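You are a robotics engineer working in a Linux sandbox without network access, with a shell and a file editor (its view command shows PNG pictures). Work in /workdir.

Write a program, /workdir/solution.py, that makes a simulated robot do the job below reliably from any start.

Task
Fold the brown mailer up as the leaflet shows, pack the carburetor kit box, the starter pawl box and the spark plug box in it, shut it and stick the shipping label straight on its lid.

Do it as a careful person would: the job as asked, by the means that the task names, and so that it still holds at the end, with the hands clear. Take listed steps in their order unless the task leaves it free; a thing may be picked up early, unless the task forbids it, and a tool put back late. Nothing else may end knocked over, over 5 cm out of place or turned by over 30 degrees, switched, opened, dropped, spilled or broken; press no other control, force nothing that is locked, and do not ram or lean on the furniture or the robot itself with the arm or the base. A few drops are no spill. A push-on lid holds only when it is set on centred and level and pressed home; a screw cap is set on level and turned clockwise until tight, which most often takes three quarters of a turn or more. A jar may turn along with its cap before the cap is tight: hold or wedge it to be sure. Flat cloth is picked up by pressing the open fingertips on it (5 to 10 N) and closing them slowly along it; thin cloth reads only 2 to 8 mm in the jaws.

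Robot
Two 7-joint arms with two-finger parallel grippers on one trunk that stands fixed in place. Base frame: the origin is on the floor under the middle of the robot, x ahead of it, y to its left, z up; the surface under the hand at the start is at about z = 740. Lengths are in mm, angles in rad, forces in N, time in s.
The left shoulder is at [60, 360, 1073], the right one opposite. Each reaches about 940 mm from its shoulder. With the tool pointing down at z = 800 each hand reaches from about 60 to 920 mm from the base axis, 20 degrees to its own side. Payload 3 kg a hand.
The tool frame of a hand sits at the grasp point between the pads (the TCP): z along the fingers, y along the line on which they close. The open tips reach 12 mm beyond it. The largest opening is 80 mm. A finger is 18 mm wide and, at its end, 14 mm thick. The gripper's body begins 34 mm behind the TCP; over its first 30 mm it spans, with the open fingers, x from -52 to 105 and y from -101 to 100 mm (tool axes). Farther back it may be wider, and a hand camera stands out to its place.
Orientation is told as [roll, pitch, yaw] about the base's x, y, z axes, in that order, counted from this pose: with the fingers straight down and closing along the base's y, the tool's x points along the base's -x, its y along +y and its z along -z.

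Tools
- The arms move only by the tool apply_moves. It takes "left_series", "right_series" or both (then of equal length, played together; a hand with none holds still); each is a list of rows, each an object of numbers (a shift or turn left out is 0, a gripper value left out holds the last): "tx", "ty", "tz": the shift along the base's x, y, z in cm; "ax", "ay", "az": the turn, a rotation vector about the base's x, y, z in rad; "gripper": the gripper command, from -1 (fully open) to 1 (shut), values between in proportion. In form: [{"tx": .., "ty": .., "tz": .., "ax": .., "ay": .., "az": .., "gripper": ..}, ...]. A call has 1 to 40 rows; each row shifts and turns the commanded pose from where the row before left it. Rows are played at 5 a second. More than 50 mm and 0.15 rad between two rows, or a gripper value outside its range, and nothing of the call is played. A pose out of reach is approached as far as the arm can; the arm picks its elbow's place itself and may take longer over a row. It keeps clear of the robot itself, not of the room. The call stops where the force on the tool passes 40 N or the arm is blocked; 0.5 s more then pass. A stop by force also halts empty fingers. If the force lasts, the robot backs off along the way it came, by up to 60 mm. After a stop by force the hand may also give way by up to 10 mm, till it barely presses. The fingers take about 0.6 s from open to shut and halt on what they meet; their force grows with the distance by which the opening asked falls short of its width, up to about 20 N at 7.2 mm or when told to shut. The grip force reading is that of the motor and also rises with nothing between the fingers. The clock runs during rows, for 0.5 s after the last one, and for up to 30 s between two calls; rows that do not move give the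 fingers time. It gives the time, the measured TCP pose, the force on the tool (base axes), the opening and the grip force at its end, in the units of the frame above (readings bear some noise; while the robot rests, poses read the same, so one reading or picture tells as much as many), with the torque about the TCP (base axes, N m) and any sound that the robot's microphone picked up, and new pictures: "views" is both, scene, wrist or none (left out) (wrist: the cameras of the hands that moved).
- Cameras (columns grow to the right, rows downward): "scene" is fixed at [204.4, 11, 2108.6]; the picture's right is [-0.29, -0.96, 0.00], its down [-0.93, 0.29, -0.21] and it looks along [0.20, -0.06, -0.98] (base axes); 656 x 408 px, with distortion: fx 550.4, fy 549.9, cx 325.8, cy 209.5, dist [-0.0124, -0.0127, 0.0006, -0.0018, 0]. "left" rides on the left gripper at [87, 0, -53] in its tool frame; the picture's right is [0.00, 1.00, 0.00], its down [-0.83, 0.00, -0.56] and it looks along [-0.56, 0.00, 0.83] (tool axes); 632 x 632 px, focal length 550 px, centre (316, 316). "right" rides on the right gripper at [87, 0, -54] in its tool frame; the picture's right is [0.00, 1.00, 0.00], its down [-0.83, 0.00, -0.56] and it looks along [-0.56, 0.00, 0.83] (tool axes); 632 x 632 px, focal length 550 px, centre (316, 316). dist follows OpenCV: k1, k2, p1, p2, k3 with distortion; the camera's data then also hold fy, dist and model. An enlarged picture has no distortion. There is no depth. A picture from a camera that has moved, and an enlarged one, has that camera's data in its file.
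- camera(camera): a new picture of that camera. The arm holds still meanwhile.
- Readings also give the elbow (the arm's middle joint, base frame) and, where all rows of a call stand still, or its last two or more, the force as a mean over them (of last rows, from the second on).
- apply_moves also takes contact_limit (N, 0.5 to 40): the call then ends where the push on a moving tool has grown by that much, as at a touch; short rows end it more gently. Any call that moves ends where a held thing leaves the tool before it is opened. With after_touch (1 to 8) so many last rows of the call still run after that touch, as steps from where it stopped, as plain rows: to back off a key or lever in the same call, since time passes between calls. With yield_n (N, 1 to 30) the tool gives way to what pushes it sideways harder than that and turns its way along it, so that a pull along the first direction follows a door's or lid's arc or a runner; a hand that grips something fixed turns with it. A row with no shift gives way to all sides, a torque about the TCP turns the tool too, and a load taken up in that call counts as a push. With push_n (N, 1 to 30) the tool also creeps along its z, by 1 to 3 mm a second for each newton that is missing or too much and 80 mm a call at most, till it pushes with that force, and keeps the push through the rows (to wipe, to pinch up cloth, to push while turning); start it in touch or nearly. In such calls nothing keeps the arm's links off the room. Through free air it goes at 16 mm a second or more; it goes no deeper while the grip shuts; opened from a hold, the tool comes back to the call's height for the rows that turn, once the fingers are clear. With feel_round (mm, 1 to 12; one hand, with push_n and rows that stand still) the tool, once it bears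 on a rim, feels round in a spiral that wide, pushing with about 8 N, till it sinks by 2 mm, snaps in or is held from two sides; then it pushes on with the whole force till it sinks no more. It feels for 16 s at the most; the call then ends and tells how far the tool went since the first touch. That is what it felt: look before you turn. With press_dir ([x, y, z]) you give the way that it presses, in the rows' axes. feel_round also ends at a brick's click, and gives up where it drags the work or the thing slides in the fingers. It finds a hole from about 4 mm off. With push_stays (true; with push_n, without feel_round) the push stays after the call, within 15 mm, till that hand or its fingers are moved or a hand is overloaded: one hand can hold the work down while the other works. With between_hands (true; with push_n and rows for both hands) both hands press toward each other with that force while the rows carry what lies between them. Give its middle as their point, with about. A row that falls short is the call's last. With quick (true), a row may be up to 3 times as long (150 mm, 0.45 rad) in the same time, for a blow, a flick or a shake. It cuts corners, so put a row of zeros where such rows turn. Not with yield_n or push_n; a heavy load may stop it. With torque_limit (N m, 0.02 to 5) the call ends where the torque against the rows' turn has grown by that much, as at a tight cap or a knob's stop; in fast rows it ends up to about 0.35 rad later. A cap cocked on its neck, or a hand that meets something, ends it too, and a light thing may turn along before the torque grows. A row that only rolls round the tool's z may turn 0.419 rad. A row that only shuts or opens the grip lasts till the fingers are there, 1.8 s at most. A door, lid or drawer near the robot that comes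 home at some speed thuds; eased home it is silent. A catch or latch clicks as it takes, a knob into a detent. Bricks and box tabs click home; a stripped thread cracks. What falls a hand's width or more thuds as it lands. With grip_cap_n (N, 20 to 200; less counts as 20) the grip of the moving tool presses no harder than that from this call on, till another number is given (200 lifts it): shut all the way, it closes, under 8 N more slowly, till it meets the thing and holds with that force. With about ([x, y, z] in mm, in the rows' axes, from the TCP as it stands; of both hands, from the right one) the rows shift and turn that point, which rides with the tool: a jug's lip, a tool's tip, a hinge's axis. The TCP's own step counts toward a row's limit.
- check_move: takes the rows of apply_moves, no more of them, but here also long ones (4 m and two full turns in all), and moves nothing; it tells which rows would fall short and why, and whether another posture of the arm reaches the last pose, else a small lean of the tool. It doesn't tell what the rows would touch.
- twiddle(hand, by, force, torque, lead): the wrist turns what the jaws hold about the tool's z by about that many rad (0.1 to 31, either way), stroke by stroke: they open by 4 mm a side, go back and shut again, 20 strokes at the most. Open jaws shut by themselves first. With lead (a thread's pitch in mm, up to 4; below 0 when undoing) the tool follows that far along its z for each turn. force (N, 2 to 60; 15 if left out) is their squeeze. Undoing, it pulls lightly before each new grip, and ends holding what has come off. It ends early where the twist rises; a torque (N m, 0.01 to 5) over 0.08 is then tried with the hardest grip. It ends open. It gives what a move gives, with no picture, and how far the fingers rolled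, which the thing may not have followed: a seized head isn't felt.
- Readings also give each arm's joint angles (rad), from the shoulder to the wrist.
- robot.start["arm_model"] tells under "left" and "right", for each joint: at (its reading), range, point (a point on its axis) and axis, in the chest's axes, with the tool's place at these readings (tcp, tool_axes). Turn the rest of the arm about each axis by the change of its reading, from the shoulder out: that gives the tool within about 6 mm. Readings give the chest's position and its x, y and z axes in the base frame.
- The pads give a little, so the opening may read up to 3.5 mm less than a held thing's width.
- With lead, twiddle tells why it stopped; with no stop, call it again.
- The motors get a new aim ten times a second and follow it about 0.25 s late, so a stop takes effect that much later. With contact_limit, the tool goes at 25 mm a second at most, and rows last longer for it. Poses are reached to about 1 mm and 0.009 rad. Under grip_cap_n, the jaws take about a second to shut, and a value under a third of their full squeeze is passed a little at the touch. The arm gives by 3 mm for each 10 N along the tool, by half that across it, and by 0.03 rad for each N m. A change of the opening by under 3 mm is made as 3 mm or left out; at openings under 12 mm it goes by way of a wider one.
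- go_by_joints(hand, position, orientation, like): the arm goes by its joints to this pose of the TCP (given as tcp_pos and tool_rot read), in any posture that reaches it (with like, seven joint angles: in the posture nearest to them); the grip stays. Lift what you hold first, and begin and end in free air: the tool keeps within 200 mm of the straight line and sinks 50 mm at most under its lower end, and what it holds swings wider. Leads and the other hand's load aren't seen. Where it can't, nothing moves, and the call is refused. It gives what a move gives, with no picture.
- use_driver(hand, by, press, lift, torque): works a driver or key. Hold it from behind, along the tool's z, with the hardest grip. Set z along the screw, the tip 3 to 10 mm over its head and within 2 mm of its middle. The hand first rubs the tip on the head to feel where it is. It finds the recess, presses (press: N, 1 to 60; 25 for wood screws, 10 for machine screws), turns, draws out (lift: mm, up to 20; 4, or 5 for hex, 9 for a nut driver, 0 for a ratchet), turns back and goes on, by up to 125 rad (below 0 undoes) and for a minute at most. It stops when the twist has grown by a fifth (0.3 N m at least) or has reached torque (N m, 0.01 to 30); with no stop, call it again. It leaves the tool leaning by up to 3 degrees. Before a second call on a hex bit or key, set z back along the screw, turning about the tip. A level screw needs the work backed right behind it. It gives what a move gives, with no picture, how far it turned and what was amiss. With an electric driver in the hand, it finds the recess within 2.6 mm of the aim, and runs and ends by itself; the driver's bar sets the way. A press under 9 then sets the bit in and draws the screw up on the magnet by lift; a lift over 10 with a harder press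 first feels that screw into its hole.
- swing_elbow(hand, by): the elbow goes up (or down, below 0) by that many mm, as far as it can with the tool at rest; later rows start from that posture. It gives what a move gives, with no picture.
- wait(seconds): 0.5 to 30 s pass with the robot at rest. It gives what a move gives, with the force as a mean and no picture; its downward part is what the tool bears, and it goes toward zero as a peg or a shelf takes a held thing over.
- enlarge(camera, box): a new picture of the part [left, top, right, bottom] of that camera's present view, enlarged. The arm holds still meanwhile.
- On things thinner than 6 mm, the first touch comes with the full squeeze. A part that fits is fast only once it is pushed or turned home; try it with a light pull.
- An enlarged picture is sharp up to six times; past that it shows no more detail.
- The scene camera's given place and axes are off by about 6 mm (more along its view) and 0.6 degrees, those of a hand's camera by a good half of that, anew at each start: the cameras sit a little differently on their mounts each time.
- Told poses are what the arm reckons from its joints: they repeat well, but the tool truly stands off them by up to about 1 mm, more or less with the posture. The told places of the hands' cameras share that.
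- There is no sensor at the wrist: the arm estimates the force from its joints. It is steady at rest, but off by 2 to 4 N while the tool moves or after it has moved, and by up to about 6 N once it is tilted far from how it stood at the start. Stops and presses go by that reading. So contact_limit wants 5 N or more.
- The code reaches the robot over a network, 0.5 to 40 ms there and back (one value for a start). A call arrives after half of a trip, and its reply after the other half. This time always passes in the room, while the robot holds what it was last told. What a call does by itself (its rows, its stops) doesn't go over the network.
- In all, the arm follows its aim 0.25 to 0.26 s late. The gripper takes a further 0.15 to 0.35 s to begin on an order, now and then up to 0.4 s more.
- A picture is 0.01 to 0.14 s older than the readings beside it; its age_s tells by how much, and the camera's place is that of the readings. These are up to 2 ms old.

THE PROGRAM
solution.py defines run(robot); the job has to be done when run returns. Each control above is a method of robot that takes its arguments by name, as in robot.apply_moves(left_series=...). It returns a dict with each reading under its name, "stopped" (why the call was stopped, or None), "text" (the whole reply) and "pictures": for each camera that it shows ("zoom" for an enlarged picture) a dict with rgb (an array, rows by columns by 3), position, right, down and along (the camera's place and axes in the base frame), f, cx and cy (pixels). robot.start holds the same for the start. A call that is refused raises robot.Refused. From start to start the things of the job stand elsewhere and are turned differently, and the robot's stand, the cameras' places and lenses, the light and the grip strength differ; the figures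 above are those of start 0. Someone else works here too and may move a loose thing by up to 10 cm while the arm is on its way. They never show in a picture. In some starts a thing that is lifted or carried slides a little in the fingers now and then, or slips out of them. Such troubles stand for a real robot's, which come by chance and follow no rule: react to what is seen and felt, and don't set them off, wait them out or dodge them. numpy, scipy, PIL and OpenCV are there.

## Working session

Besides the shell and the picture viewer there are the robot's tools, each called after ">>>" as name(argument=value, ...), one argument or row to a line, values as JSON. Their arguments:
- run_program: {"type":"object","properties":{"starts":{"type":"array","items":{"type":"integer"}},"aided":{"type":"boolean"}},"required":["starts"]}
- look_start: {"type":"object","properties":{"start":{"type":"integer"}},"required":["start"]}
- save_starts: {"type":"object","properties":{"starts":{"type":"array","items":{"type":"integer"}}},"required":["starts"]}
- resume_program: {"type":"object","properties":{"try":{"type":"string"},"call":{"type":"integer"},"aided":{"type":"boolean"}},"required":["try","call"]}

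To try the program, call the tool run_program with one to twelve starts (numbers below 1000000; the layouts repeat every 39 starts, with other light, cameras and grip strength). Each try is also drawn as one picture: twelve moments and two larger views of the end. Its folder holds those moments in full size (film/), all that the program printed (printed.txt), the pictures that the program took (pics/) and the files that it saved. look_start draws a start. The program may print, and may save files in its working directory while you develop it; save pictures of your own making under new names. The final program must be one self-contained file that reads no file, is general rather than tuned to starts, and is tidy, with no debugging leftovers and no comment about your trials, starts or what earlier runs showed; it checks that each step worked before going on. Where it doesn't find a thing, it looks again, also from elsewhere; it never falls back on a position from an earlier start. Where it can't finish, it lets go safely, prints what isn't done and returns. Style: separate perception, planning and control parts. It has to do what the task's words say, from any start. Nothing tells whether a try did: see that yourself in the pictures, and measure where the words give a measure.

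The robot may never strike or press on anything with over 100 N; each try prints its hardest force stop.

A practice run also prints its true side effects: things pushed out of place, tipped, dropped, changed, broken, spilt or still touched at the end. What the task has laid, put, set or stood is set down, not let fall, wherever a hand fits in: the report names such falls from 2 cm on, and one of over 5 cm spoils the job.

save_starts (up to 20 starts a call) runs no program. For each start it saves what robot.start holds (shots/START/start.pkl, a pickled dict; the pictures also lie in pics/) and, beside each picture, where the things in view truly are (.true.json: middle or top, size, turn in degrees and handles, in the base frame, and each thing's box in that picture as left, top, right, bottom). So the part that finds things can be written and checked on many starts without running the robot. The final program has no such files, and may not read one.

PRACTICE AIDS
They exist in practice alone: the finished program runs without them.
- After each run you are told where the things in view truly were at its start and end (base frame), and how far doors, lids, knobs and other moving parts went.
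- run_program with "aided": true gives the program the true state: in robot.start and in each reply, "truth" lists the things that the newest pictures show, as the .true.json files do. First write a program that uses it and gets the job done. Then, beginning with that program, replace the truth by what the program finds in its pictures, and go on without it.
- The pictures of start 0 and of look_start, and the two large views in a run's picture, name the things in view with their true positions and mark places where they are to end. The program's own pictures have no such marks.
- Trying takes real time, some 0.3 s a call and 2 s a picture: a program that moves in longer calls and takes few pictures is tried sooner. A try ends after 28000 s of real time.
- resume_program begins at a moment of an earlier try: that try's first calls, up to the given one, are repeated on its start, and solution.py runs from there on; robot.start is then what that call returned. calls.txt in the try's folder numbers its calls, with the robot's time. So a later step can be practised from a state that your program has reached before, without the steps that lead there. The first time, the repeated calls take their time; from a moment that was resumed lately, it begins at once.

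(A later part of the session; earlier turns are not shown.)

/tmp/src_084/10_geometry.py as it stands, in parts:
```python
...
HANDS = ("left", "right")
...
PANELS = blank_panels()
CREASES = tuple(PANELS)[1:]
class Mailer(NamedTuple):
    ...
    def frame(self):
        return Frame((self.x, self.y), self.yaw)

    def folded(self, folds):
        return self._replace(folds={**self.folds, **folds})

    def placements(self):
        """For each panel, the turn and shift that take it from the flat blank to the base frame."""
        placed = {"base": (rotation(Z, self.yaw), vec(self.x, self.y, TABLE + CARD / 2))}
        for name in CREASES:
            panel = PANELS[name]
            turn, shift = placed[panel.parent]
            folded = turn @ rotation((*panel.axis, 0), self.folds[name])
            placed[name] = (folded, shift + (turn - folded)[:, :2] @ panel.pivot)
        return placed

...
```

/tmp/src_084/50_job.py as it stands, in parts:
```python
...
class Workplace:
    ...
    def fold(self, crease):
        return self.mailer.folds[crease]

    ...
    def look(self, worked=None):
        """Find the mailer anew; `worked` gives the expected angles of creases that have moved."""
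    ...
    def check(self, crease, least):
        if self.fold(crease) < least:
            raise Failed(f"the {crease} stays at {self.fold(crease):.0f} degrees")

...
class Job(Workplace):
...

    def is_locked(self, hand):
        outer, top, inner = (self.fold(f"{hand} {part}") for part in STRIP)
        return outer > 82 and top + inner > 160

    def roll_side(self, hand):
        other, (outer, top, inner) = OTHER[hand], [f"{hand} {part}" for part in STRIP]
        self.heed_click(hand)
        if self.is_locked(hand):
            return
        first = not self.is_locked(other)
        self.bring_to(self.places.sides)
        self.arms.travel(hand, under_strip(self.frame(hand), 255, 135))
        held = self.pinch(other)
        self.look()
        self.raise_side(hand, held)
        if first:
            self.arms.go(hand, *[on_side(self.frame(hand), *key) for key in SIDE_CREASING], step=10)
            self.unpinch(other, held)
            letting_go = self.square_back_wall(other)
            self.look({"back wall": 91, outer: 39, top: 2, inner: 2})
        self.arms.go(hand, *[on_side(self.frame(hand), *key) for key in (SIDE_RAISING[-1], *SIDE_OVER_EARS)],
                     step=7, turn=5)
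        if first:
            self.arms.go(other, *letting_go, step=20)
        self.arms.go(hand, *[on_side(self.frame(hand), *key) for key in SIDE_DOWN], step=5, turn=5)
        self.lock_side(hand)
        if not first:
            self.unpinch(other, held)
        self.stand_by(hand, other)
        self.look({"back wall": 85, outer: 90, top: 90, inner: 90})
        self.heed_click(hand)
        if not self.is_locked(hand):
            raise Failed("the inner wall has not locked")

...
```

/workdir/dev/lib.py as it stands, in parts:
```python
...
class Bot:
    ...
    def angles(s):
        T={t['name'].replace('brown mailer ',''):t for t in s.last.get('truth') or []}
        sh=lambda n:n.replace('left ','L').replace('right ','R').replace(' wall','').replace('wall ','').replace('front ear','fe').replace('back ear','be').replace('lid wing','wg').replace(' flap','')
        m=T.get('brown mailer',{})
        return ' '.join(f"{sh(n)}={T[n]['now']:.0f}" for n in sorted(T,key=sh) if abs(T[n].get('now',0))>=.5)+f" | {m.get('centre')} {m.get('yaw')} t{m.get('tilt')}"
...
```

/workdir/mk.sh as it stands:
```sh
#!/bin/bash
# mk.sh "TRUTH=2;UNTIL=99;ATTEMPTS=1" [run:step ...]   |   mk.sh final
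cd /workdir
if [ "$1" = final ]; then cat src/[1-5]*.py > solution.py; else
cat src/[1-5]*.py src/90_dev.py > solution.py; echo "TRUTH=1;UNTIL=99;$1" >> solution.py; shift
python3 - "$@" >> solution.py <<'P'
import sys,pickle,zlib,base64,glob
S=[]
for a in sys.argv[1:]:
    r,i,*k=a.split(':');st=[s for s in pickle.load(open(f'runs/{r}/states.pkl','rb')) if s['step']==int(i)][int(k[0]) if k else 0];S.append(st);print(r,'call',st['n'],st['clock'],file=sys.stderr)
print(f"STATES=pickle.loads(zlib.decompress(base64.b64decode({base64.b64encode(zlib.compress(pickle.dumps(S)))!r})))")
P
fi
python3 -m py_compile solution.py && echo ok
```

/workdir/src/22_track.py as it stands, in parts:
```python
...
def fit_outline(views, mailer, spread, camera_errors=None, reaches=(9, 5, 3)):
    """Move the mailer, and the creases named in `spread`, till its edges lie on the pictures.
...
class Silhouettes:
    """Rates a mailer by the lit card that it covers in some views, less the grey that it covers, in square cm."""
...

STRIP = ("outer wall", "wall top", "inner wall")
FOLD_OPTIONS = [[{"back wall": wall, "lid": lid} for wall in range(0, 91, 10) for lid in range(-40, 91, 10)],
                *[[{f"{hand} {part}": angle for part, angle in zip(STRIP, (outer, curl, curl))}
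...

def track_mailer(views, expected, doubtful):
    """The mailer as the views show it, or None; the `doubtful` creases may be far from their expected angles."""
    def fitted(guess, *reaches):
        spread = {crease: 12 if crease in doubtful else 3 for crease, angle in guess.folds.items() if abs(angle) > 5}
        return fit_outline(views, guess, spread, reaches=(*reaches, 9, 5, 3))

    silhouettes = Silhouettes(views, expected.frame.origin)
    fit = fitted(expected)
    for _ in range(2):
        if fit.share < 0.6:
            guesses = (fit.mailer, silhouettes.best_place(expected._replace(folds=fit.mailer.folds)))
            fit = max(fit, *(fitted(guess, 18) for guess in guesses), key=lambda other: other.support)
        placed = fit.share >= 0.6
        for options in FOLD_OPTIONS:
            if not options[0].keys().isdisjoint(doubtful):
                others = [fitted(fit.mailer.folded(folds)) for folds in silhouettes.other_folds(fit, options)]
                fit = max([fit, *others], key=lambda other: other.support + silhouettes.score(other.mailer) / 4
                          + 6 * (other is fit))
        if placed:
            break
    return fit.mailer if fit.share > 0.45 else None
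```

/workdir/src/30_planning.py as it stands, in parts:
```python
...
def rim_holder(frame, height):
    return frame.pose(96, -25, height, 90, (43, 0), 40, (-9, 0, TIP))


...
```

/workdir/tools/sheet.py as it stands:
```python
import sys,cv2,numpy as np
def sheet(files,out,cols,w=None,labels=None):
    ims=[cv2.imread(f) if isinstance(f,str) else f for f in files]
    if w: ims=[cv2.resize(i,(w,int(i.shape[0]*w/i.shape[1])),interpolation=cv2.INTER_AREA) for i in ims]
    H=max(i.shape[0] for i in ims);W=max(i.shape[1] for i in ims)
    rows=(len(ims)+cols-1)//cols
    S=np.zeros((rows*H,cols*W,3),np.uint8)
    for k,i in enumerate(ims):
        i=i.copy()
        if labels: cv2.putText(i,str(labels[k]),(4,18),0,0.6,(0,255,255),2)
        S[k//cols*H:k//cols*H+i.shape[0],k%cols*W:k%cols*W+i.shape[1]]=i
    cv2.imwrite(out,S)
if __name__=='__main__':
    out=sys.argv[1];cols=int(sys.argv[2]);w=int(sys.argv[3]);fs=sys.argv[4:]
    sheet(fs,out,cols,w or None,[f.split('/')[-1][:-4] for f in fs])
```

View /workdir/v/show.png

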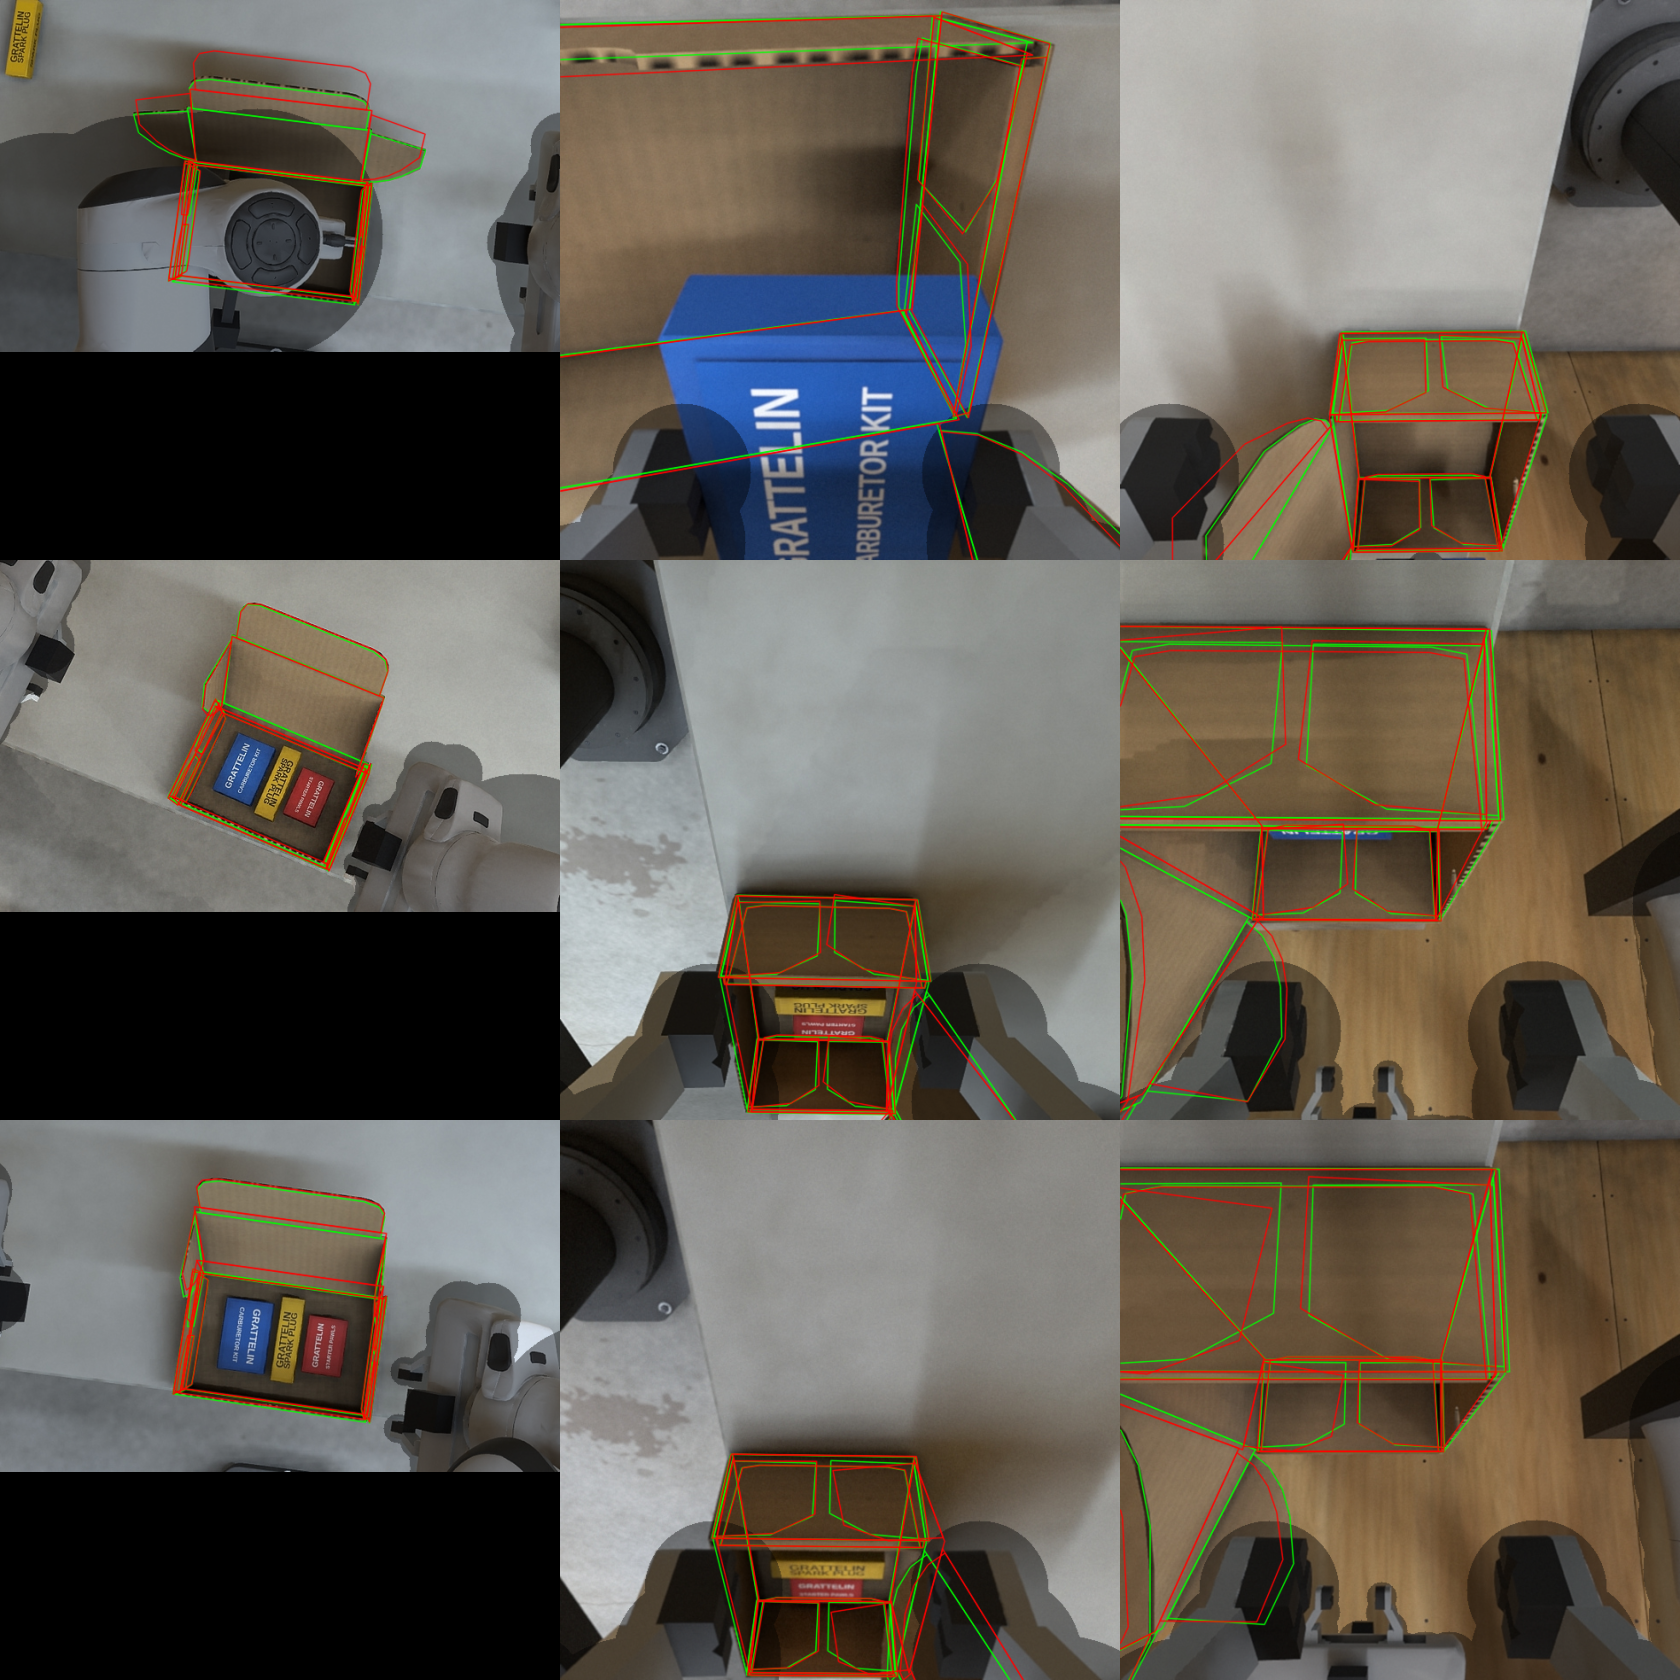

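```bash
cd /workdir; cat tools/ed.py; python3 - <<'E'
import sys;sys.path.insert(0,'tools')
import re
def sub(f,a,b):
    s=open(f).read();assert s.count(a)==1,(f,a,s.count(a));open(f,'w').write(s.replace(a,b))
sub('src/30_planning.py','(43, 0), 40','(38, 0), 40')
sub('src/22_track.py','''STRIP = ("outer wall", "wall top", "inner wall")
''','')
sub('src/22_track.py','''

def track_mailer(views, expected, doubtful):
    """The mailer as the views show it, or None; the `doubtful` creases may be far from their expected angles."""
    def fitted(guess, *reaches):
        spread = {crease: 12 if crease in doubtful else 3 for crease, angle in guess.folds.items() if abs(angle) > 5}
        return fit_outline(views, guess, spread, reaches=(*reaches, 9, 5, 3))

    silhouettes = Silhouettes(views, expected.frame.origin)
''','''SQUARE_TRAY = {crease: 86 if crease.endswith("top") else 94 if crease.endswith("inner wall") else 90
               for crease in CREASES if crease.endswith(("wall", "ear", "top"))}


def track_mailer(views, expected, doubtful):
    """The mailer as the views show it, or None; the `doubtful` creases may be far from their expected angles."""
    def fitted(guess, *reaches):
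        spread = {crease: 12 if crease in doubtful else 3 for crease, angle in guess.folds.items()
                  if abs(angle) > 5 and crease not in fixed}
        return fit_outline(views, guess, spread, reaches=(*reaches, 9, 5, 3))

    fixed = {}
    if all(expected.is_locked(hand) and f"{hand} inner wall" not in doubtful for hand in HANDS):
        fixed, lid = SQUARE_TRAY, expected.folds["lid"]
        expected = expected.folded({**fixed, "lid": LID_AT_REST if lid < 0 else lid})
    silhouettes = Silhouettes(views, expected.frame.origin)
''')
sub('src/22_track.py','''            if not options[0].keys().isdisjoint(doubtful):
                others''','''            options = [folds for folds in options if folds.items() | fixed.items() == (folds | fixed).items()]
            if options and not options[0].keys().isdisjoint(doubtful):
                others''')
sub('src/10_geometry.py','''    def placements(self):''','''    def is_locked(self, hand):
        outer, top, inner = (self.folds[f"{hand} {part}"] for part in STRIP)
        return outer > 82 and top + inner > 160

    def placements(self):''')
sub('src/50_job.py','''    def is_locked(self, hand):
        outer, top, inner = (self.fold(f"{hand} {part}") for part in STRIP)
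        return outer > 82 and top + inner > 160

''','')
s=open('src/50_job.py').read().replace('self.is_locked(','self.mailer.is_locked(');open('src/50_job.py','w').write(s)
E
grep -n "^CREASES\|^PANELS\|^LID\b\|^CARD\|^WALL\|^WING\|^LID " src/*.py; sed -n 150,210p src/10_geometry.py; python3 --version
```

```text
import glob
def sub(a,b,f=None):
    fs=[g for g in ([f] if f else sorted(glob.glob('/workdir/src/*.py'))) if a in open(g).read()]
    assert len(fs)==1 and open(fs[0]).read().count(a)==1,(a[:70],fs)
    s=open(fs[0]).read();open(fs[0],'w').write(s.replace(a,b))
def between(a,z,b):
    """replace from a up to (not including) z"""
    fs=[g for g in sorted(glob.glob('/workdir/src/*.py')) if a in open(g).read()];assert len(fs)==1,(a,fs)
    s=open(fs[0]).read();assert s.count(a)==1,a;i=s.index(a);j=s.index(z,i+1) if z else len(s);open(fs[0],'w').write(s[:i]+b+s[j:])
src/10_geometry.py:170:CARD = 2.8                               # thickness of the board
src/10_geometry.py:171:WALL_CREASE = 61.7                       # the front and back creases, from the middle
src/10_geometry.py:174:WING_CREASE = 87.5
src/10_geometry.py:175:WALL = 64.8                              # height of the walls, crease to crease
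src/10_geometry.py:176:LID = 119.0
src/10_geometry.py:206:PANELS = blank_panels()
src/10_geometry.py:207:CREASES = tuple(PANELS)[1:]
src/20_perception.py:7:CARD_WARMTH = 0.44                       # log(red / blue) of the card, over that of the grey table

    def aimed(self, place, along, closing, width, at=(0, 0, TIP)):
        """The pose that has `at` at `place`, with given ways of the fingers and the closing line."""
        z = unit(self.way(*along))
        y = self.way(*closing) * self.side
        y = unit(y - z * (y @ z))
        axes = np.c_[np.cross(y, z), y, z]
        p = self.point(*place) - axes @ (vec(*at) * vec(1, self.side, 1))
        return Pose.from_axes(self.hand, p, axes, width)


class Panel(NamedTuple):
    """A stiff part of the flat blank, hinged to its parent."""

    parent: str
    pivot: tuple
    axis: tuple
    outline: np.ndarray


CARD = 2.8                               # thickness of the board
WALL_CREASE = 61.7                       # the front and back creases, from the middle
SIDE_CREASE = 99.0
EAR_CREASE = 95.3
WING_CREASE = 87.5
WALL = 64.8                              # height of the walls, crease to crease
LID = 119.0
FLAP = 58.5
RIM = 67.0                               # height of the folded box


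def blank_panels():
    flap = [(82.3, 245.5), (82.3, 284), (76.4, 298), (62.3, 304)]
    panels = {
        "base": Panel("", (0, 0), (1, 0), rectangle(-99, 99, -61.7, 61.7)),
        "front wall": Panel("base", (0, -61.7), (-1, 0), rectangle(-95.3, 95.3, -126.3, -61.7)),
        "back wall": Panel("base", (0, 61.7), (1, 0), rectangle(-95.3, 95.3, 61.7, 126.5)),
        "lid": Panel("back wall", (0, 126.5), (1, 0), rectangle(-87.5, 87.5, 126.5, 245.5)),
        "tuck flap": Panel("lid", (0, 245.5), (1, 0), np.r_[flap, np.array(flap[::-1]) * (-1, 1)]),
    }
    ear = np.array([(95.3, 64.5), (152, 64.5), (152, 108), (128, 122), (95.3, 124)])
    wing = [(87.5, 129.5), (101, 133), (115, 142), (127, 155), (142.3, 180), (142.3, 219), (87.5, 239)]
    inner = [(170.5, -58.5), (232.3, -55.7), (235, -44), (235, 44), (232.3, 55.7), (170.5, 58.5)]
    for hand, side in SIDE.items():
        for name, parent, crease, outline in (
                ("front ear", "front wall", 95.3, ear * (1, -1)),
                ("back ear", "back wall", 95.3, ear),
                ("outer wall", "base", 99, rectangle(99, 164, -62.8, 62.8)),
                ("wall top", f"{hand} outer wall", 164, rectangle(164, 170.5, -60, 60)),
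                ("inner wall", f"{hand} wall top", 170.5, inner),
                ("lid wing", "lid", 87.5, wing)):
            panels[f"{hand} {name}"] = Panel(parent, (side * crease, 0), (0, -side),
                                             np.array(outline) * (side, 1))
    return panels


PANELS = blank_panels()
CREASES = tuple(PANELS)[1:]


class Mailer(NamedTuple):
Python 3.13.15
```

```bash
cd /workdir; python3 - <<'E'
import sys;sys.path.insert(0,'tools')
from ed import sub
sub('''if folds.items() | fixed.items() == (folds | fixed).items()]''','''if all(folds[name] == fixed[name] for name in fixed if name in folds)]''')
sub('''CREASES = tuple(PANELS)[1:]
''','''CREASES = tuple(PANELS)[1:]
STRIP = ("outer wall", "wall top", "inner wall")
LID_AT_REST = -25                        # the open lid leans back from its wall by about this much
WING_AT_REST = 87                        # a folded wing springs back to about this angle
''')
sub('''        self.look({wing: 88, "lid": self.fold("lid")})
        self.check(wing, 73)
''','''        self.look({wing: WING_AT_REST, "lid": LID_AT_REST})
        self.check(wing, 50)
        self.mailer = self.mailer.folded({wing: WING_AT_REST})       # seen edge on, its angle reads only roughly
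''')
sub('''self.look({"lid": 56 - lid.wall, "tuck flap": 65})''','''self.look({"lid": LID_AT_REST, "tuck flap": 65})''')
sub('''self.look({"back wall": 90, "lid": 90, "tuck flap": 90})''','''self.look({"lid": 90, "tuck flap": 90})''')
E
cat tools/dump.py | head -30; ./mk.sh "TRUTH=0;UNTIL=99;ATTEMPTS=4"; time python3 dev/trk.py 083,085 all 10,11,12,13,14,15,16,17,18 2>&1 | cut -c1-220
```

```text
import sys,pickle,glob,json;sys.path.insert(0,'/workdir');sys.path.insert(0,'/workdir/tools')
exec(''.join(open(f).read() for f in sorted(glob.glob('/workdir/src/[1-5]*.py'))+['/workdir/src/90_dev.py']).replace('def run(','def run_('))
from sheet import sheet
def load(r):return pickle.load(open(f'/workdir/runs/{r}/dump.pkl','rb'))
def mkview(raw,D,errors=None):
    cam,p,mount,sph=raw;rgb=cv2.imdecode(p['rgb'],1)[...,::-1];v=View(cam,{**p,'rgb':rgb},mount,sph);v.tone-=D['tones'][cam];v.rgb=rgb;v.correct((errors or D['errors'])[cam]);return v
def overlay(v,*ms,w=None):
    im=np.ascontiguousarray(v.rgb[...,::-1]*(.6+.4*v.clear[...,None])).astype(np.uint8)
    for m,c in zip(ms,((0,255,0),(0,0,255),(255,0,0))):
        for P in (m.polygons().values() if m else []):
            if v.depth(P).min()>10:cv2.polylines(im,[np.round(v.project(P)*16).astype(np.int32)],True,c,1,cv2.LINE_AA,4)
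    return cv2.resize(im,None,fx=w/max(im.shape),fy=w/max(im.shape),interpolation=cv2.INTER_AREA) if w else im
ok
10 confirm 16 lost 0 mean [0.2 0.3 0.1] max [1.5 1.  0.4] front:-1..3 Rtop:-23..0 Lfe:-4..4 Lbe:-4..-1 Louter:-1..3 Ltop:-2..8 Linner:-8..2 0.4s
      083_start150 27 [ 1.1  0.5 -0.3] {'Rtop': (-23, 90)}
10 look 30 lost 0 mean [ 0.7  0.8 -0. ] max [2.5 2.  0.6] back:1..4 Rfe:-4..1 Rtop:-23..7 Rinner:-33..4 Lfe:-4..4 Lbe:-4..-1 Ltop:-2..8 Linner:-9..2 3.8s
      083_start121 24 [ 0.7  0.9 -0.2] {'Rtop': (-18, 89), 'Rinner': (-18, 90)}
      083_start131 27 [1.2 0.3 0. ] {'Rinner': (-17, 93)}
      083_start134 24 [0.3 1.1 0.2] {'Rtop': (-17, 82), 'Rinner': (-33, 98)}
      083_start146 22 [ 0.6  1.2 -0.4] {'Rtop': (-16, 89), 'Rinner': (-16, 91)}
      083_start148 24 [-0.4  1.6 -0.1] {'Rtop': (-19, 86), 'Rinner': (-29, 94)}
      083_start150 21 [2.5 1.3 0. ] {}
      083_start150 25 [ 1.8  0.6 -0.2] {'Rtop': (-17, 90), 'Rinner': (-17, 90)}
      083_start150 28 [ 2.4  0.8 -0.2] {'Rtop': (-23, 90), 'Rinner': (-25, 90)}
10 look_again 3 lost 0 mean [ 1.5  0.3 -0.2] max [1.9 0.6 0.3] Rfe:-5..-5 Rtop:-17..6 Rinner:-17..0 Lfe:-4..-4 4.0s
      083_start150 26 [ 1.9  0.6 -0.3] {'Rtop': (-17, 90), 'Rinner': (-17, 90)}
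11 confirm 22 lost 0 mean [0.3 1.  0. ] max [1.5 2.1 0.5] Rtop:-4..4 Ltop:-3..7 Linner:-6..4 Rinner:5..5 0.3s
11 look 22 lost 0 mean [0.6 0.5 0. ] max [1.9 1.7 0.7] Ltop:-3..7 Linner:-6..4 Rtop:-4..4 Rinner:-4..5 0.3s
11 look_again 1 lost 0 mean [ 0.8  0.5 -0.1] max [0.8 0.5 0.1] Rtop:-3..-3 Rinner:4..4 Ltop:3..3 0.3s
12 confirm 14 lost 0 mean [ 0.3  0.3 -0.1] max [1.7 1.3 0.4] Rtop:-4..4 Rinner:-4..5 Ltop:-3..7 Linner:-6..4 0.3s
12 look 14 lost 0 mean [ 0.4  0.2 -0.1] max [1.8 1.7 0.4] Rtop:-4..4 Rinner:-4..5 Ltop:-3..7 Linner:-5..-5 0.2s
13 confirm 14 lost 0 mean [ 0.5  0.6 -0.1] max [2.  1.7 0.5] Rtop:-4..4 Rinner:-4..5 Ltop:-3..7 Linner:-6..4 0.2s
13 look 14 lost 0 mean [ 0.5  0.7 -0.1] max [1.9 1.4 0.7] Rtop:-4..4 Rinner:-4..5 Ltop:-3..7 Linner:-6..4 0.3s
14 confirm 18 lost 0 mean [ 0.9  0.3 -0. ] max [1.9 1.4 0.3] Rtop:-4..4 Ltop:-3..7 Linner:-6..4 Lwg:-19..0 Rinner:2..5 0.2s
      085_start156 38 [-0.5  0.1 -0.2] {'Lwg': (-19, 86)}
14 look 16 lost 0 mean [ 0.7  0.2 -0.1] max [1.8 1.3 0.5] Rtop:-4..4 Rinner:-4..5 Ltop:-3..7 Linner:-6..4 Lwg:0..4 1.5s
14 look_again 3 lost 0 mean [ 0.5 -0.1  0. ] max [1.6 0.5 0.3] Rtop:-3..-1 Rinner:2..3 Ltop:-3..5 Linner:-5..4 Lwg:-9..3 2.6s
15 confirm 13 lost 0 mean [ 1.   0.  -0.2] max [1.8 0.7 0.5] Rtop:-4..4 Rinner:-4..5 Ltop:-3..7 Lwg:0..4 0.2s
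15 look 13 lost 0 mean [ 1.   0.3 -0. ] max [1.9 1.2 0.4] Rtop:-4..4 Rinner:-4..5 Rwg:-4..3 Ltop:-3..7 Linner:-6..4 Lwg:0..4 0.9s
16 confirm 26 lost 0 mean [ 0.8 -0.2  0.1] max [1.6 1.2 0.5] Rtop:-4..4 Rinner:-4..5 Rwg:-5..2 Lwg:0..4 Linner:-6..4 Ltop:-3..7 0.2s
16 look 13 lost 0 mean [ 0.6 -0.3 -0.1] max [2.1 1.3 0.7] tuck:-3..2 Rtop:-4..4 Rinner:-4..5 Rwg:-5..2 Ltop:-3..7 Lwg:0..5 1.0s
17 confirm 2 lost 0 mean [ 0.5 -0.2 -0.2] max [0.7 0.3 0.5] tuck:-6..3 Rwg:2..3 Lwg:1..4 Ltop:5..5 0.2s
17 look 13 lost 0 mean [-0.1  0.2 -0. ] max [1.4 0.9 0.5] Rtop:-4..4 Rinner:-4..5 Rwg:-6..1 Ltop:-3..7 Linner:-6..4 Lwg:-3..2 1.4s
17 look_again 1 lost 0 mean [ 0.7  0.2 -0.1] max [0.7 0.2 0.1] Rwg:4..4 Ltop:6..6 Linner:-6..-6 Lwg:3..3 4.9s
18 confirm 12 lost 0 mean [-0.9 -0.4  0.1] max [1.8 1.3 0.5] lid:-4..-1 Rtop:-4..4 Rinner:-4..5 Rwg:-6..1 Ltop:-3..7 Linner:-6..4 Lwg:-3..2 0.3s
18 look 24 lost 0 mean [-0.2  0.2 -0.1] max [1.7 1.  0.6] lid:-3..0 tuck:-2..3 Rtop:-4..4 Rinner:-4..5 Rwg:-6..1 Ltop:-3..7 Linner:-6..4 Lwg:-3..2 0.4s
real	1m8.271s
user	2m13.008s
sys	0m0.853s
```

```bash
cd /workdir; diff -r /tmp/src_084 src
```

```text
diff -r /tmp/src_084/10_geometry.py src/10_geometry.py
207a208,210
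> STRIP = ("outer wall", "wall top", "inner wall")
> LID_AT_REST = -25                        # the open lid leans back from its wall by about this much
> WING_AT_REST = 87                        # a folded wing springs back to about this angle
227a231,234
> 
>     def is_locked(self, hand):
>         outer, top, inner = (self.folds[f"{hand} {part}"] for part in STRIP)
>         return outer > 82 and top + inner > 160
diff -r /tmp/src_084/22_track.py src/22_track.py
210d209
< STRIP = ("outer wall", "wall top", "inner wall")
215a215,216
> SQUARE_TRAY = {crease: 86 if crease.endswith("top") else 94 if crease.endswith("inner wall") else 90
>                for crease in CREASES if crease.endswith(("wall", "ear", "top"))}
221c222,223
<         spread = {crease: 12 if crease in doubtful else 3 for crease, angle in guess.folds.items() if abs(angle) > 5}
---
>         spread = {crease: 12 if crease in doubtful else 3 for crease, angle in guess.folds.items()
>                   if abs(angle) > 5 and crease not in fixed}
223a226,229
>     fixed = {}
>     if all(expected.is_locked(hand) and f"{hand} inner wall" not in doubtful for hand in HANDS):
>         fixed, lid = SQUARE_TRAY, expected.folds["lid"]
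>         expected = expected.folded({**fixed, "lid": LID_AT_REST if lid < 0 else lid})
232c238,239
<             if not options[0].keys().isdisjoint(doubtful):
---
>             options = [folds for folds in options if all(folds[name] == fixed[name] for name in fixed if name in folds)]
>             if options and not options[0].keys().isdisjoint(doubtful):
diff -r /tmp/src_084/30_planning.py src/30_planning.py
509c509
<     return frame.pose(96, -25, height, 90, (43, 0), 40, (-9, 0, TIP))
---
>     return frame.pose(96, -25, height, 90, (38, 0), 40, (-9, 0, TIP))
diff -r /tmp/src_084/50_job.py src/50_job.py
516,519d515
<     def is_locked(self, hand):
<         outer, top, inner = (self.fold(f"{hand} {part}") for part in STRIP)
<         return outer > 82 and top + inner > 160
< 
523c519
<         if self.is_locked(hand):
---
>         if self.mailer.is_locked(hand):
525c521
<         first = not self.is_locked(other)
---
>         first = not self.mailer.is_locked(other)
547c543
<         if not self.is_locked(hand):
---
>         if not self.mailer.is_locked(hand):
584,585c580,582
<         self.look({wing: 88, "lid": self.fold("lid")})
<         self.check(wing, 73)
---
>         self.look({wing: WING_AT_REST, "lid": LID_AT_REST})
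>         self.check(wing, 50)
>         self.mailer = self.mailer.folded({wing: WING_AT_REST})       # seen edge on, its angle reads only roughly
606c603
<         self.look({"lid": 56 - lid.wall, "tuck flap": 65})
---
>         self.look({"lid": LID_AT_REST, "tuck flap": 65})
639c636
<         self.look({"back wall": 90, "lid": 90, "tuck flap": 90})
---
>         self.look({"lid": 90, "tuck flap": 90})
```

```bash
cd /workdir; ./mk.sh final; awk 'length>120' solution.py | head; python3 -m pyflakes solution.py 2>&1 | head; OMP_NUM_THREADS=1 timeout 400 python3 dev/dry2.py 3,20,14,35 2>&1 | tail -20; ./mk.sh final; cp solution.py /tmp/solution_086.py; rm -rf /tmp/src_086; cp -r src /tmp/src_086; python3 -c "
used={0,5,7,9,10,12,20,21,23,25,32,35,3,4,8,13,14,15,17,22,29,30,31,33}
print([(195+l,l) for l in range(39) if l not in used])"
```

```text
ok
python3.13: No module named pyflakes
35 747s 398 calls [553.   51.4 513.   51.4 513.   51.4 513.   40. ] 
0.T | l j2neg -26@20,-14@14
1.pick_box:334<park_box:350 | l body/leaflet 7@20
2.fold_front_wall:380 | r cam/hand 15@3,15@14(x4)
2.fold_front_wall:384 | r hand/arm 24@35
3.press:114<hold_base:391 | r j7 0@14
4.fold_back_wall:435 | r j7 6@14
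7.stand_by:102<fold_ear:459T | l j2neg -13@14
16.pinch_flap:551<fold_flap:595T | r reach -26@20 ; l reach -13@35
16.pinch_flap:553<fold_flap:595 | r reach -10@20 ; l j4 0@35 ; l reach -51@35
16.fold_flap:597 | l reach -675@35 ; l j4 0@35 ; r hand/arm -54@35 ; arms -59@35 ; l j2 0@35
16.fold_flap:600 | l reach -915@35 ; l j2 0@35
16.fold_flap:602 | l reach -985@35 ; l j2 0@35
17.tuck_in:610<shut_lid:628 | l reach -992@35 ; l j2 0@35
17.tuck_in:610<shut_lid:628T | l j2 4@35 ; l hand/arm -62@35 ; arms -83@35 ; l cam/hand -4@35 ; l body/hand -19@35
18.take_label:653<lay_label:685T | r j6 4@14 ; r cramp -12@14
18.take_label:657<lay_label:685 | r cramp -15@14
18.take_label:658<lay_label:685 | r cramp 4@14
18.take_label:659<lay_label:685 | r cramp 3@14
18.take_label:661<lay_label:685 | r cramp 0@14
ok
[(196, 1), (197, 2), (201, 6), (206, 11), (211, 16), (213, 18), (214, 19), (219, 24), (221, 26), (222, 27), (223, 28), (229, 34), (231, 36), (232, 37), (233, 38)]
```

```bash
cd /workdir; cat dev/dry2.py | head -80; grep -n "def lid_hands" -A8 src/30_planning.py; sed -n 588,604p src/50_job.py
```

```text
"""kinematic dry run: python3 dev/dry2.py layouts [from to]"""
import sys,pickle,json,types,collections,numpy as np
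sys.path.insert(0,'/workdir')
src=''.join(open(f).read() for f in sorted(__import__('glob').glob('/workdir/src/[1-5]*.py')))
S=types.ModuleType('sol');exec(compile(src,'sol','exec'),S.__dict__);globals().update({k:v for k,v in S.__dict__.items() if k[0]!='_'})
np.set_printoptions(precision=1,suppress=True,linewidth=200)
EDGE={k:round(v/50)*50+3 for k,v in json.load(open('/workdir/tools/edges.json')).items()};END=json.load(open('/workdir/tools/ends.json'))
def parts(w):
    P={'body':((-20,-102,-108),(20,102,-34)),'cam':((72,-20,-83),(108,20,-50)),'stalk':((20,-10,-95),(72,10,-70)),'blk':((-52,-17,-84),(-20,17,-46)),'l7':((-42,-42,-260),(42,42,-108)),
       'f+':((-9,w/2,-8),(9,w/2+13.3,12.2)),'f-':((-9,-w/2-13.3,-8),(9,-w/2,12.2)),'u+':((-10,w/2+2,-34),(10,w/2+23,-14)),'u-':((-10,-w/2-23,-34),(10,-w/2-2,-14))}
    return list(P),np.array([v[0] for v in P.values()],float),np.array([v[1] for v in P.values()],float)
def cloud(lo,hi,d=14): return np.stack(np.meshgrid(*[np.linspace(a,b,int((b-a)/d)+2) for a,b in zip(lo,hi)]),-1).reshape(-1,3)
def boxd(pts,lo,hi):
    q=np.maximum(lo[:,None]-pts,pts-hi[:,None]);return np.linalg.norm(np.maximum(q,0),axis=2)+np.minimum(q.max(2),0)
PC={k:(lambda g,p:g[polygon_distance(*g.T,p.outline)<1])(cloud(p.outline.min(0).tolist()+[0],p.outline.max(0).tolist()+[0],12)[::2,:2],p) for k,p in PANELS.items()}
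def links(K,q):
    c,C,P,Ax=K.forward(q);a=Ax[5]*K.side
    L=[(P[3],P[3]*.45+P[4]*.55,62),(P[3]*.45+P[4]*.55+a*45,P[4]+a*70,45),(P[4],P[4]+a*60,52),(P[4],c-C[:,2]*215,50),(c-C[:,2]*155,c-C[:,2]*245,48)]
    return np.concatenate([np.c_[np.linspace(a,b,6),[r]*6] for a,b,r in L])
class Fake:
    class Refused(Exception):pass
    def __init__(s,n):
        st=pickle.load(open(f'/workdir/shots/{n}/start.pkl','rb'));st.update(text='',stopped=None);s.lay=n;s.start=st;s.s=dict(st);s.t=0;s.n=0;s.last={}
        s.K={h:Kinematics(st['arm_model'][h],h,vec(*st['chest position'])) for h in HANDS};s.q={h:vec(*st[h+'_joint angles']) for h in HANDS}
        s.K['left'].low[1]=s.K['right'].low[1]=-1.73
        s.P={h:(vec(*st[h+'_tcp_pos']),Rotation.from_euler('xyz',st[h+'_tool_rot']).as_matrix()@FINGERS_DOWN) for h in HANDS}
        s.T={}
        for c in('scene','left','right'):s.T.update({t['name']:t for t in json.load(open(f'/workdir/shots/{n}/pics/000_{c}.true.json'))['things']})
        s.edge=EDGE[str(n)];s.end=END[str(n)];t=s.T['shipping label'];s.label=Frame(t['centre'],t['yaw'],height=815)
        s.feeder=cloud((-60,-28,-75),(60,92,0),15)@s.label.axes.T+s.label.origin;s.worst={};s.card=None
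        s.leaf=np.array([(s.edge+490+z*.3,y,740+z) for y in range(-250,251,25) for z in range(0,266,22)])
    def where(s):
        f=sys._getframe(2);L=[]
        while f:
            if f.f_code.co_filename=='sol' and isinstance(f.f_locals.get('self'),Workplace):L.append(f'{f.f_code.co_name}:{f.f_lineno-L0}')
            f=f.f_back
        return f'{s.step}.'+'<'.join(L[:2])
    def note(s,k,v,lim):
        if v<lim:k=(s.at,k);s.worst[k]=min(s.worst.get(k,1e9),v)
    def check(s,P,q,moving,free):
        J=s.job
        if J.mailer and s.card is not J.mailer:
            s.card=J.mailer;pl=J.mailer.placements();s.pts=np.concatenate([PC[k]@R[:,:2].T+t for k,(R,t) in pl.items()]);s.names=[k for k in pl for _ in PC[k]]
        Kk={h:links(s.K[h],q[h]) for h in HANDS};H={h:parts(s.s[h+'_grip_width']) for h in HANDS}
        a,b=Kk.values();s.note('arms',(np.linalg.norm(a[:,None,:3]-b[:,:3],axis=2)-a[:,3:]-b[:,3]).min(),20)
        for h in HANDS:
            o=OTHER[h];N,lo,hi=H[h];loc=lambda X_:(X_-P[h][0])@P[h][1]
            d=boxd(loc(Kk[o][:,:3]),lo[:4],hi[:4])-Kk[o][:,3];s.note(h[0]+' hand/arm',d.min(),25)
            if h not in moving:continue
            m=np.minimum(q[h]-s.K[h].low,s.K[h].high-q[h]);s.note(f'{h[0]} j{m.argmin()+1}',m.min()*100,10);s.note(h[0]+' j2neg',q[h][1]*100,0)
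            if np.linalg.norm(P[h][0]-P[o][0])<330:
                pts=np.concatenate([cloud(l,u,22) for l,u in zip(*H[o][1:])])@P[o][1].T+P[o][0];d=boxd(loc(pts),lo,hi).min(1);s.note(f'{h[0]} {N[d.argmin()]}/hand',d.min(),15)
            V=np.array([list(itertools.product(*zip(l,u))) for l,u in zip(lo,hi)])@P[h][1].T+P[h][0];z=np.where(V[...,0]>s.edge,V[...,2],999).min(1)[:9 if free else 5];s.note(f'{h[0]} {N[z.argmin()]}/table',z.min()-740,6)
            if h=='left':s.note('ELBOW/wall',s.end-25-Kk[h][0,1],10);s.note('HAND/wall',s.end+45-max(V[...,1].max(),(Kk[h][12:,1]+Kk[h][12:,3]+20).max()),20)
            s.note(h[0]+' cramp',np.linalg.norm(P[h][0]-207*P[h][1][:,2]-(60,-360*SIDE[h],1073))-300,15)
            s.note(h[0]+' arm/table',(Kk[h][:,2]-Kk[h][:,3]).min()-740,20)
            for name,pts,k,lim in(('feeder',s.feeder,9 if 'label' not in s.at else 5,10),('leaflet',s.leaf,9,10)):
                d=boxd(loc(pts),lo[:k],hi[:k]).min(1);s.note(f'{h[0]} {N[d.argmin()]}/{name}',d.min(),lim)
            if s.card and (free or '-c' in sys.argv):
                k=9 if free else 5;d=boxd(loc(s.pts),lo[:k],hi[:k]);i,j=np.unravel_index(d.argmin(),d.shape);s.note(f'{h[0]} {N[i]}/{s.names[j]}',d.min(),10 if free else 3)
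                d=np.linalg.norm(Kk[h][:,None,:3]-s.pts[::3],axis=2)-Kk[h][:,3:];s.note(f'{h[0]} arm/card',d.min(),5)
            for n,B in J.boxes.items():
                if np.linalg.norm(P[h][0][:2]-B[:2])<200 and not('pick_box' in s.at or 'pack' in s.at or 'park' in s.at):
                    d=boxd(loc(B.corners),lo,hi).min(1);s.note(f'{h[0]} {N[d.argmin()]}/box',d.min(),10)
    def reply(s):
        for h in HANDS:s.s.update({h+'_tcp_pos':s.P[h][0].tolist(),h+'_tool_rot':Rotation.from_matrix(s.P[h][1]@FINGERS_DOWN).as_euler('xyz').tolist(),h+'_joint angles':s.q[h].tolist()})
        if '-v' in sys.argv and FROM<=s.step:print(s.at,*[f"{h[0]} {s.P[h][0].round()} q{np.array2string(s.q[h],precision=2)} e{s.K[h].forward(s.q[h])[2][3,1]:.0f} sw{s.K[h].swivel(s.q[h]):.0f}" for h in HANDS if s.last.get(h) is not s.q[h]]);s.last=dict(s.q)
        s.last=dict(s.q);s.n+=1;return dict(s.s)
    def solve(s,h,q):
        p,R=s.P[h];pose=types.SimpleNamespace(p=p,axes=R);q=np.clip(s.K[h].reach(q,pose,3),s.K[h].low,s.K[h].high);e=np.linalg.norm(s.K[h].forward(q)[0]-p);s.note(h[0]+' reach',-e,-2.5);return q
    def apply_moves(s,left_series=None,right_series=None,**kw):
        R={h:r for h,r in(('left',left_series),('right',right_series)) if r};s.at=s.where();n=len(next(iter(R.values())));s.t+=n*.2+.5;assert n<=40
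        for i in range(n):
            moved=False
            for h,rows in R.items():
                r=rows[i];d=vec(r['tx'],r['ty'],r['tz'])*10;a=vec(r['ax'],r['ay'],r['az']);assert np.linalg.norm(d)<=50 and np.linalg.norm(a)<=.15,(s.at,d,a)
                s.P[h]=(s.P[h][0]+d,Rotation.from_rotvec(a).as_matrix()@s.P[h][1]);s.s[h+'_grip_width']=round(40*(1-r['gripper']),1)
                if abs(np.r_[d,a]).max()>1e-6:s.q[h]=s.solve(h,s.q[h]);moved=True
                s.s[h+'_wrist_force']=[0,0,kw.get('push_n',0)]
            if moved and (i%2 or i==n-1):s.check(s.P,s.q,R,False)
465:def lid_hands(mailer):
466-    """The hand that works the lid, which must not be cramped, and the one that holds the rim."""
467-    return HANDS if np.hypot(mailer.x - 60, mailer.y - 360) > 490 else HANDS[::-1]
468-
469-
470-class Lid:
471-    """The lid's hinge, its way up from there, its inward normal and its flap's crease."""
472-
473-    def __init__(self, wall, slope):
        self.arms.go(hand, rim_holder(frame, 80), step=9)
        self.arms.hold_down(hand, 22, 8)

    def fold_flap(self):
        hand, holder = lid_hands(self.mailer)
        frame, lid, first = self.frame(hand), Lid.of(self.mailer), self.fold("tuck flap")
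        self.hold_rim(holder)
        self.pinch_flap(hand, -10)
        pinch = functools.partial(flap_pinch, frame, -10, radius=30, width=0)
        self.arms.go(hand, *[pinch(lid.at(np.interp(flap - first, (0, 50), (lid.slope, 47))), flap)
                             for flap in range(10, 111, 10) if flap > first])
        self.arms.wait(4)
        self.arms.go(hand, *[pinch(lid.at(slope), flap) for slope, flap in ((49, 100), (52, 85), (56, 68))])
        opened = self.arms.aim[hand].grip(36)
        self.arms.go(hand, *[opened] * 4, opened.drawn_back(55), step=20)
        self.look({"lid": LID_AT_REST, "tuck flap": 65})
        self.check("tuck flap", 45)
```

```bash
cd /workdir; mv src /tmp/src_new; cp -r /tmp/src_084 src; OMP_NUM_THREADS=1 timeout 400 python3 dev/dry2.py 35,3 2>&1 | tail -20; rm -rf src; mv /tmp/src_new src; diff -r src /tmp/src_086 && echo restored
```

```text
35 745s 398 calls [553.   51.4 513.   51.4 513.   51.4 513.   40. ] 
3 714s 368 calls [503.   -9.7 463.   -9.7 463.   -9.7 463.   -9.7] 
2.fold_front_wall:380 | r cam/hand 15@3,15@35
2.fold_front_wall:384 | r hand/arm 24@35
restored
```

```bash
cd /workdir; sed -n 80,140p dev/dry2.py; ls runs/084_start191; grep -c . runs/084_start191/calls.txt; head -5 runs/084_start191/calls.txt | cut -c1-300; grep -il "reach" runs/08[345]*/{calls.txt,log.txt} 2>/dev/null; sed -n 130,160p src/30_planning.py
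```

```text
            if moved and (i%2 or i==n-1):s.check(s.P,s.q,R,False)
        return s.reply()
    def go_by_joints(s,hand,position,orientation,like):
        h=hand;s.at=s.where()+'T';q0=s.q[h];s.P[h]=(vec(*position),Rotation.from_euler('xyz',orientation).as_matrix()@FINGERS_DOWN);s.q[h]=s.solve(h,vec(*like));D=abs(s.q[h]-q0).max();s.t+=.6+D*1.4;s.s[h+'_wrist_force']=[0,0,0]
        for t in np.linspace(0,1,int(D/.12)+2)[1:]:
            q=q0+(s.q[h]-q0)*t;s.check({**s.P,h:s.K[h].forward(q)[:2]},{**s.q,h:q},[h],True)
        return s.reply()
    def wait(s,seconds):s.t+=seconds;return s.reply()
class Blind:
    def __getattr__(s,k):return lambda *a,**k:None
class Dry(Job):
    def __init__(s,r):
        super().__init__(r);s.r=r;r.job=s;s.eyes=Blind();real=s.arms.width
        def width(h):
            f=sys._getframe(1);n=f.f_code.co_name
            return {'pinch':2.9,'pinch_flap':2.9,'roll_side':9.1,'lock_side':9.1,'pick_label':.4}.get(n) or (f.f_locals['box'].size[1] if 'box' in f.f_locals else real(h))
        s.arms.width=width
        s.arms.hold_down=lambda h,f,rows=12:s.arms.bear(h,f)
    def survey(s):
        T=s.r.T;t=T['brown mailer'];s.mailer=Mailer.flat(*t['centre'][:2],t['yaw']);s.edge=s.r.edge;s.label=s.r.label
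        s.boxes={k:Box(*T[k]['centre'][:2],T[k]['yaw'],BOX_SIZES[k]) if k in T else Box(s.edge+300,480,0,BOX_SIZES[k]) for k in BOX_SIZES}
        for h in HANDS:s.arms.unfold(h,rest_pose(h))
        b=s.mailer;s.mailer=None;s.view_from('left',(650,370),0,300)
        for h in HANDS:
            for t in(0,180):s.view_from(h,place_of(b)[:2],t)
            s.arms.travel(h,rest_pose(h))
        s.mailer=b;s.end=s.arms.kinematics['left'].wall=s.r.end+4
    def look(s,worked=None,*a,**k):s.views=[None];s.mailer=s.mailer.folded(worked or {})
    def search(s,finder,views,hand):
        L=sys._getframe(1).f_locals;return s.boxes[L['name']] if 'name' in L else s.label
    def confirm(s):pass
    def draw_box(s,h,n):b=s.boxes[n];super().draw_box(h,n);print('draw',s.r.lay,s.r.step,n[:5],vec(*b[:3]),vec(*s.boxes[n][:2])-b[:2],round(overreach(h,b,s.edge)),round(crowding(h,b,s.other_boxes(n),s.mailer)))
    def set_down(s,*a):super().set_down(*a);s.done=True
S.find_box=lambda *a:None
S.print_map=lambda *a:None
S.find_print=lambda *a,**k:None if 'offset' in sys._getframe(1).f_locals else vec(0,0,0)
S.box_in_mailer=lambda *a:'box' in sys._getframe(1).f_locals
L0=src[:src.index('ENDS = {')].count('\n')-6
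def one(n):
    r=Fake(n);j=Dry(r);err=''
    for i,(name,f,_) in enumerate(j.steps()[:TO]):
        r.step=i
        try:f()
        except Failed as e:err=f'{name}: {e}';break
        if i<FROM:r.worst={}
    return n,r.worst,err,r.t,r.n,tuple(j.places or ())
a=[x for x in sys.argv[1:] if x[0]!='-'];FROM,TO=(int(a[1]),int(a[2])) if len(a)>1 else (0,99)
if __name__=='__main__':
    import multiprocessing as mp
    A=collections.defaultdict(list)
    for n,w,err,t,c,pl in mp.Pool(2).imap(one,range(39) if a[0]=='all' else map(int,a[0].split(','))):
        if err or a[0]!='all':print(n,f'{t:.0f}s {c} calls',np.array(pl).ravel(),err)
        for k,v in w.items():A[k].append((round(v),n))
    G=collections.defaultdict(list)
    for (at,k),v in A.items():v.sort();G[at].append(f'{k} '+','.join(f'{x}@{n}' for x,n in v[:2])+(f'(x{len(v)})' if len(v)>2 else ''))
    for at,v in sorted(G.items(),key=lambda a:int(a[0].split('.')[0])):print(at,'|',' ; '.join(v[:5]))
calls.txt
film
film.png
pics
printed.txt
solution.py
546
1 4.2 s go_by_joints
2 8.3 s go_by_joints
3 8.4 s camera
4 8.4 s camera
5 8.5 s camera
    def gap(self, box):
        """How far a box is from where the mailer will go, and from the room that the left hand needs."""
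        room = (Frame(self.back, -90).outline(rectangle(-225, 0, 255, 305)),
                Frame(self.packing, -90).outline(rectangle(-215, 215, -110, 260)))
        return min(clearance(self.swept, box.outline).min(), *(outline_gap(box.outline, area) for area in room))


def plan_work_places(edge, feeder, present_y):
    """The front wall has to overhang the table, and the right hand needs room beside the feeder."""
    back = np.clip(430, edge + 60, edge + 100)
    least_y = max(np.clip(present_y, -50, 0), np.interp(back, (430, 520), (-50, 60)))
    packing_y = np.interp(edge, (370, 450), (-40, 40))
    options = []
    for y, farther, aside in itertools.product(np.arange(least_y, least_y + 240, 20), range(0, 161, 20), (0, 30, 60)):
        x = back + farther
        cramped = 360 - np.hypot(x - 145, 234 - abs(y + aside))
        places = WorkPlaces((edge + 100, y), (back, y), (x, y + aside),
                            (min(x, max(edge + 70, 440)), np.clip(packing_y, y + aside - 110, y + aside)))
        options.append((y + aside + farther / 3 + 10 * max(cramped, 0) + 10 * max(x - 520, 0), places))
    for _, places in sorted(options):
        room = [Frame(places.sides, -90).outline(area)
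                for area in (rectangle(0, 326, -110, 150), rectangle(0, 405, -22, 22))]
        if min(clearance(places.swept, feeder).min(), *(outline_gap(area, feeder) for area in room)) > 14:
            return places
    raise Failed("there is no room to work beside the label feeder")


def boxes_in_the_way(paths, work, boxes):
    """For each box and each path, whether it would be run into, there or later on."""
    return np.array([(clearance(paths, box.outline).min(-1) < 14) | (work.gap(box) < 22) for box in boxes])
```

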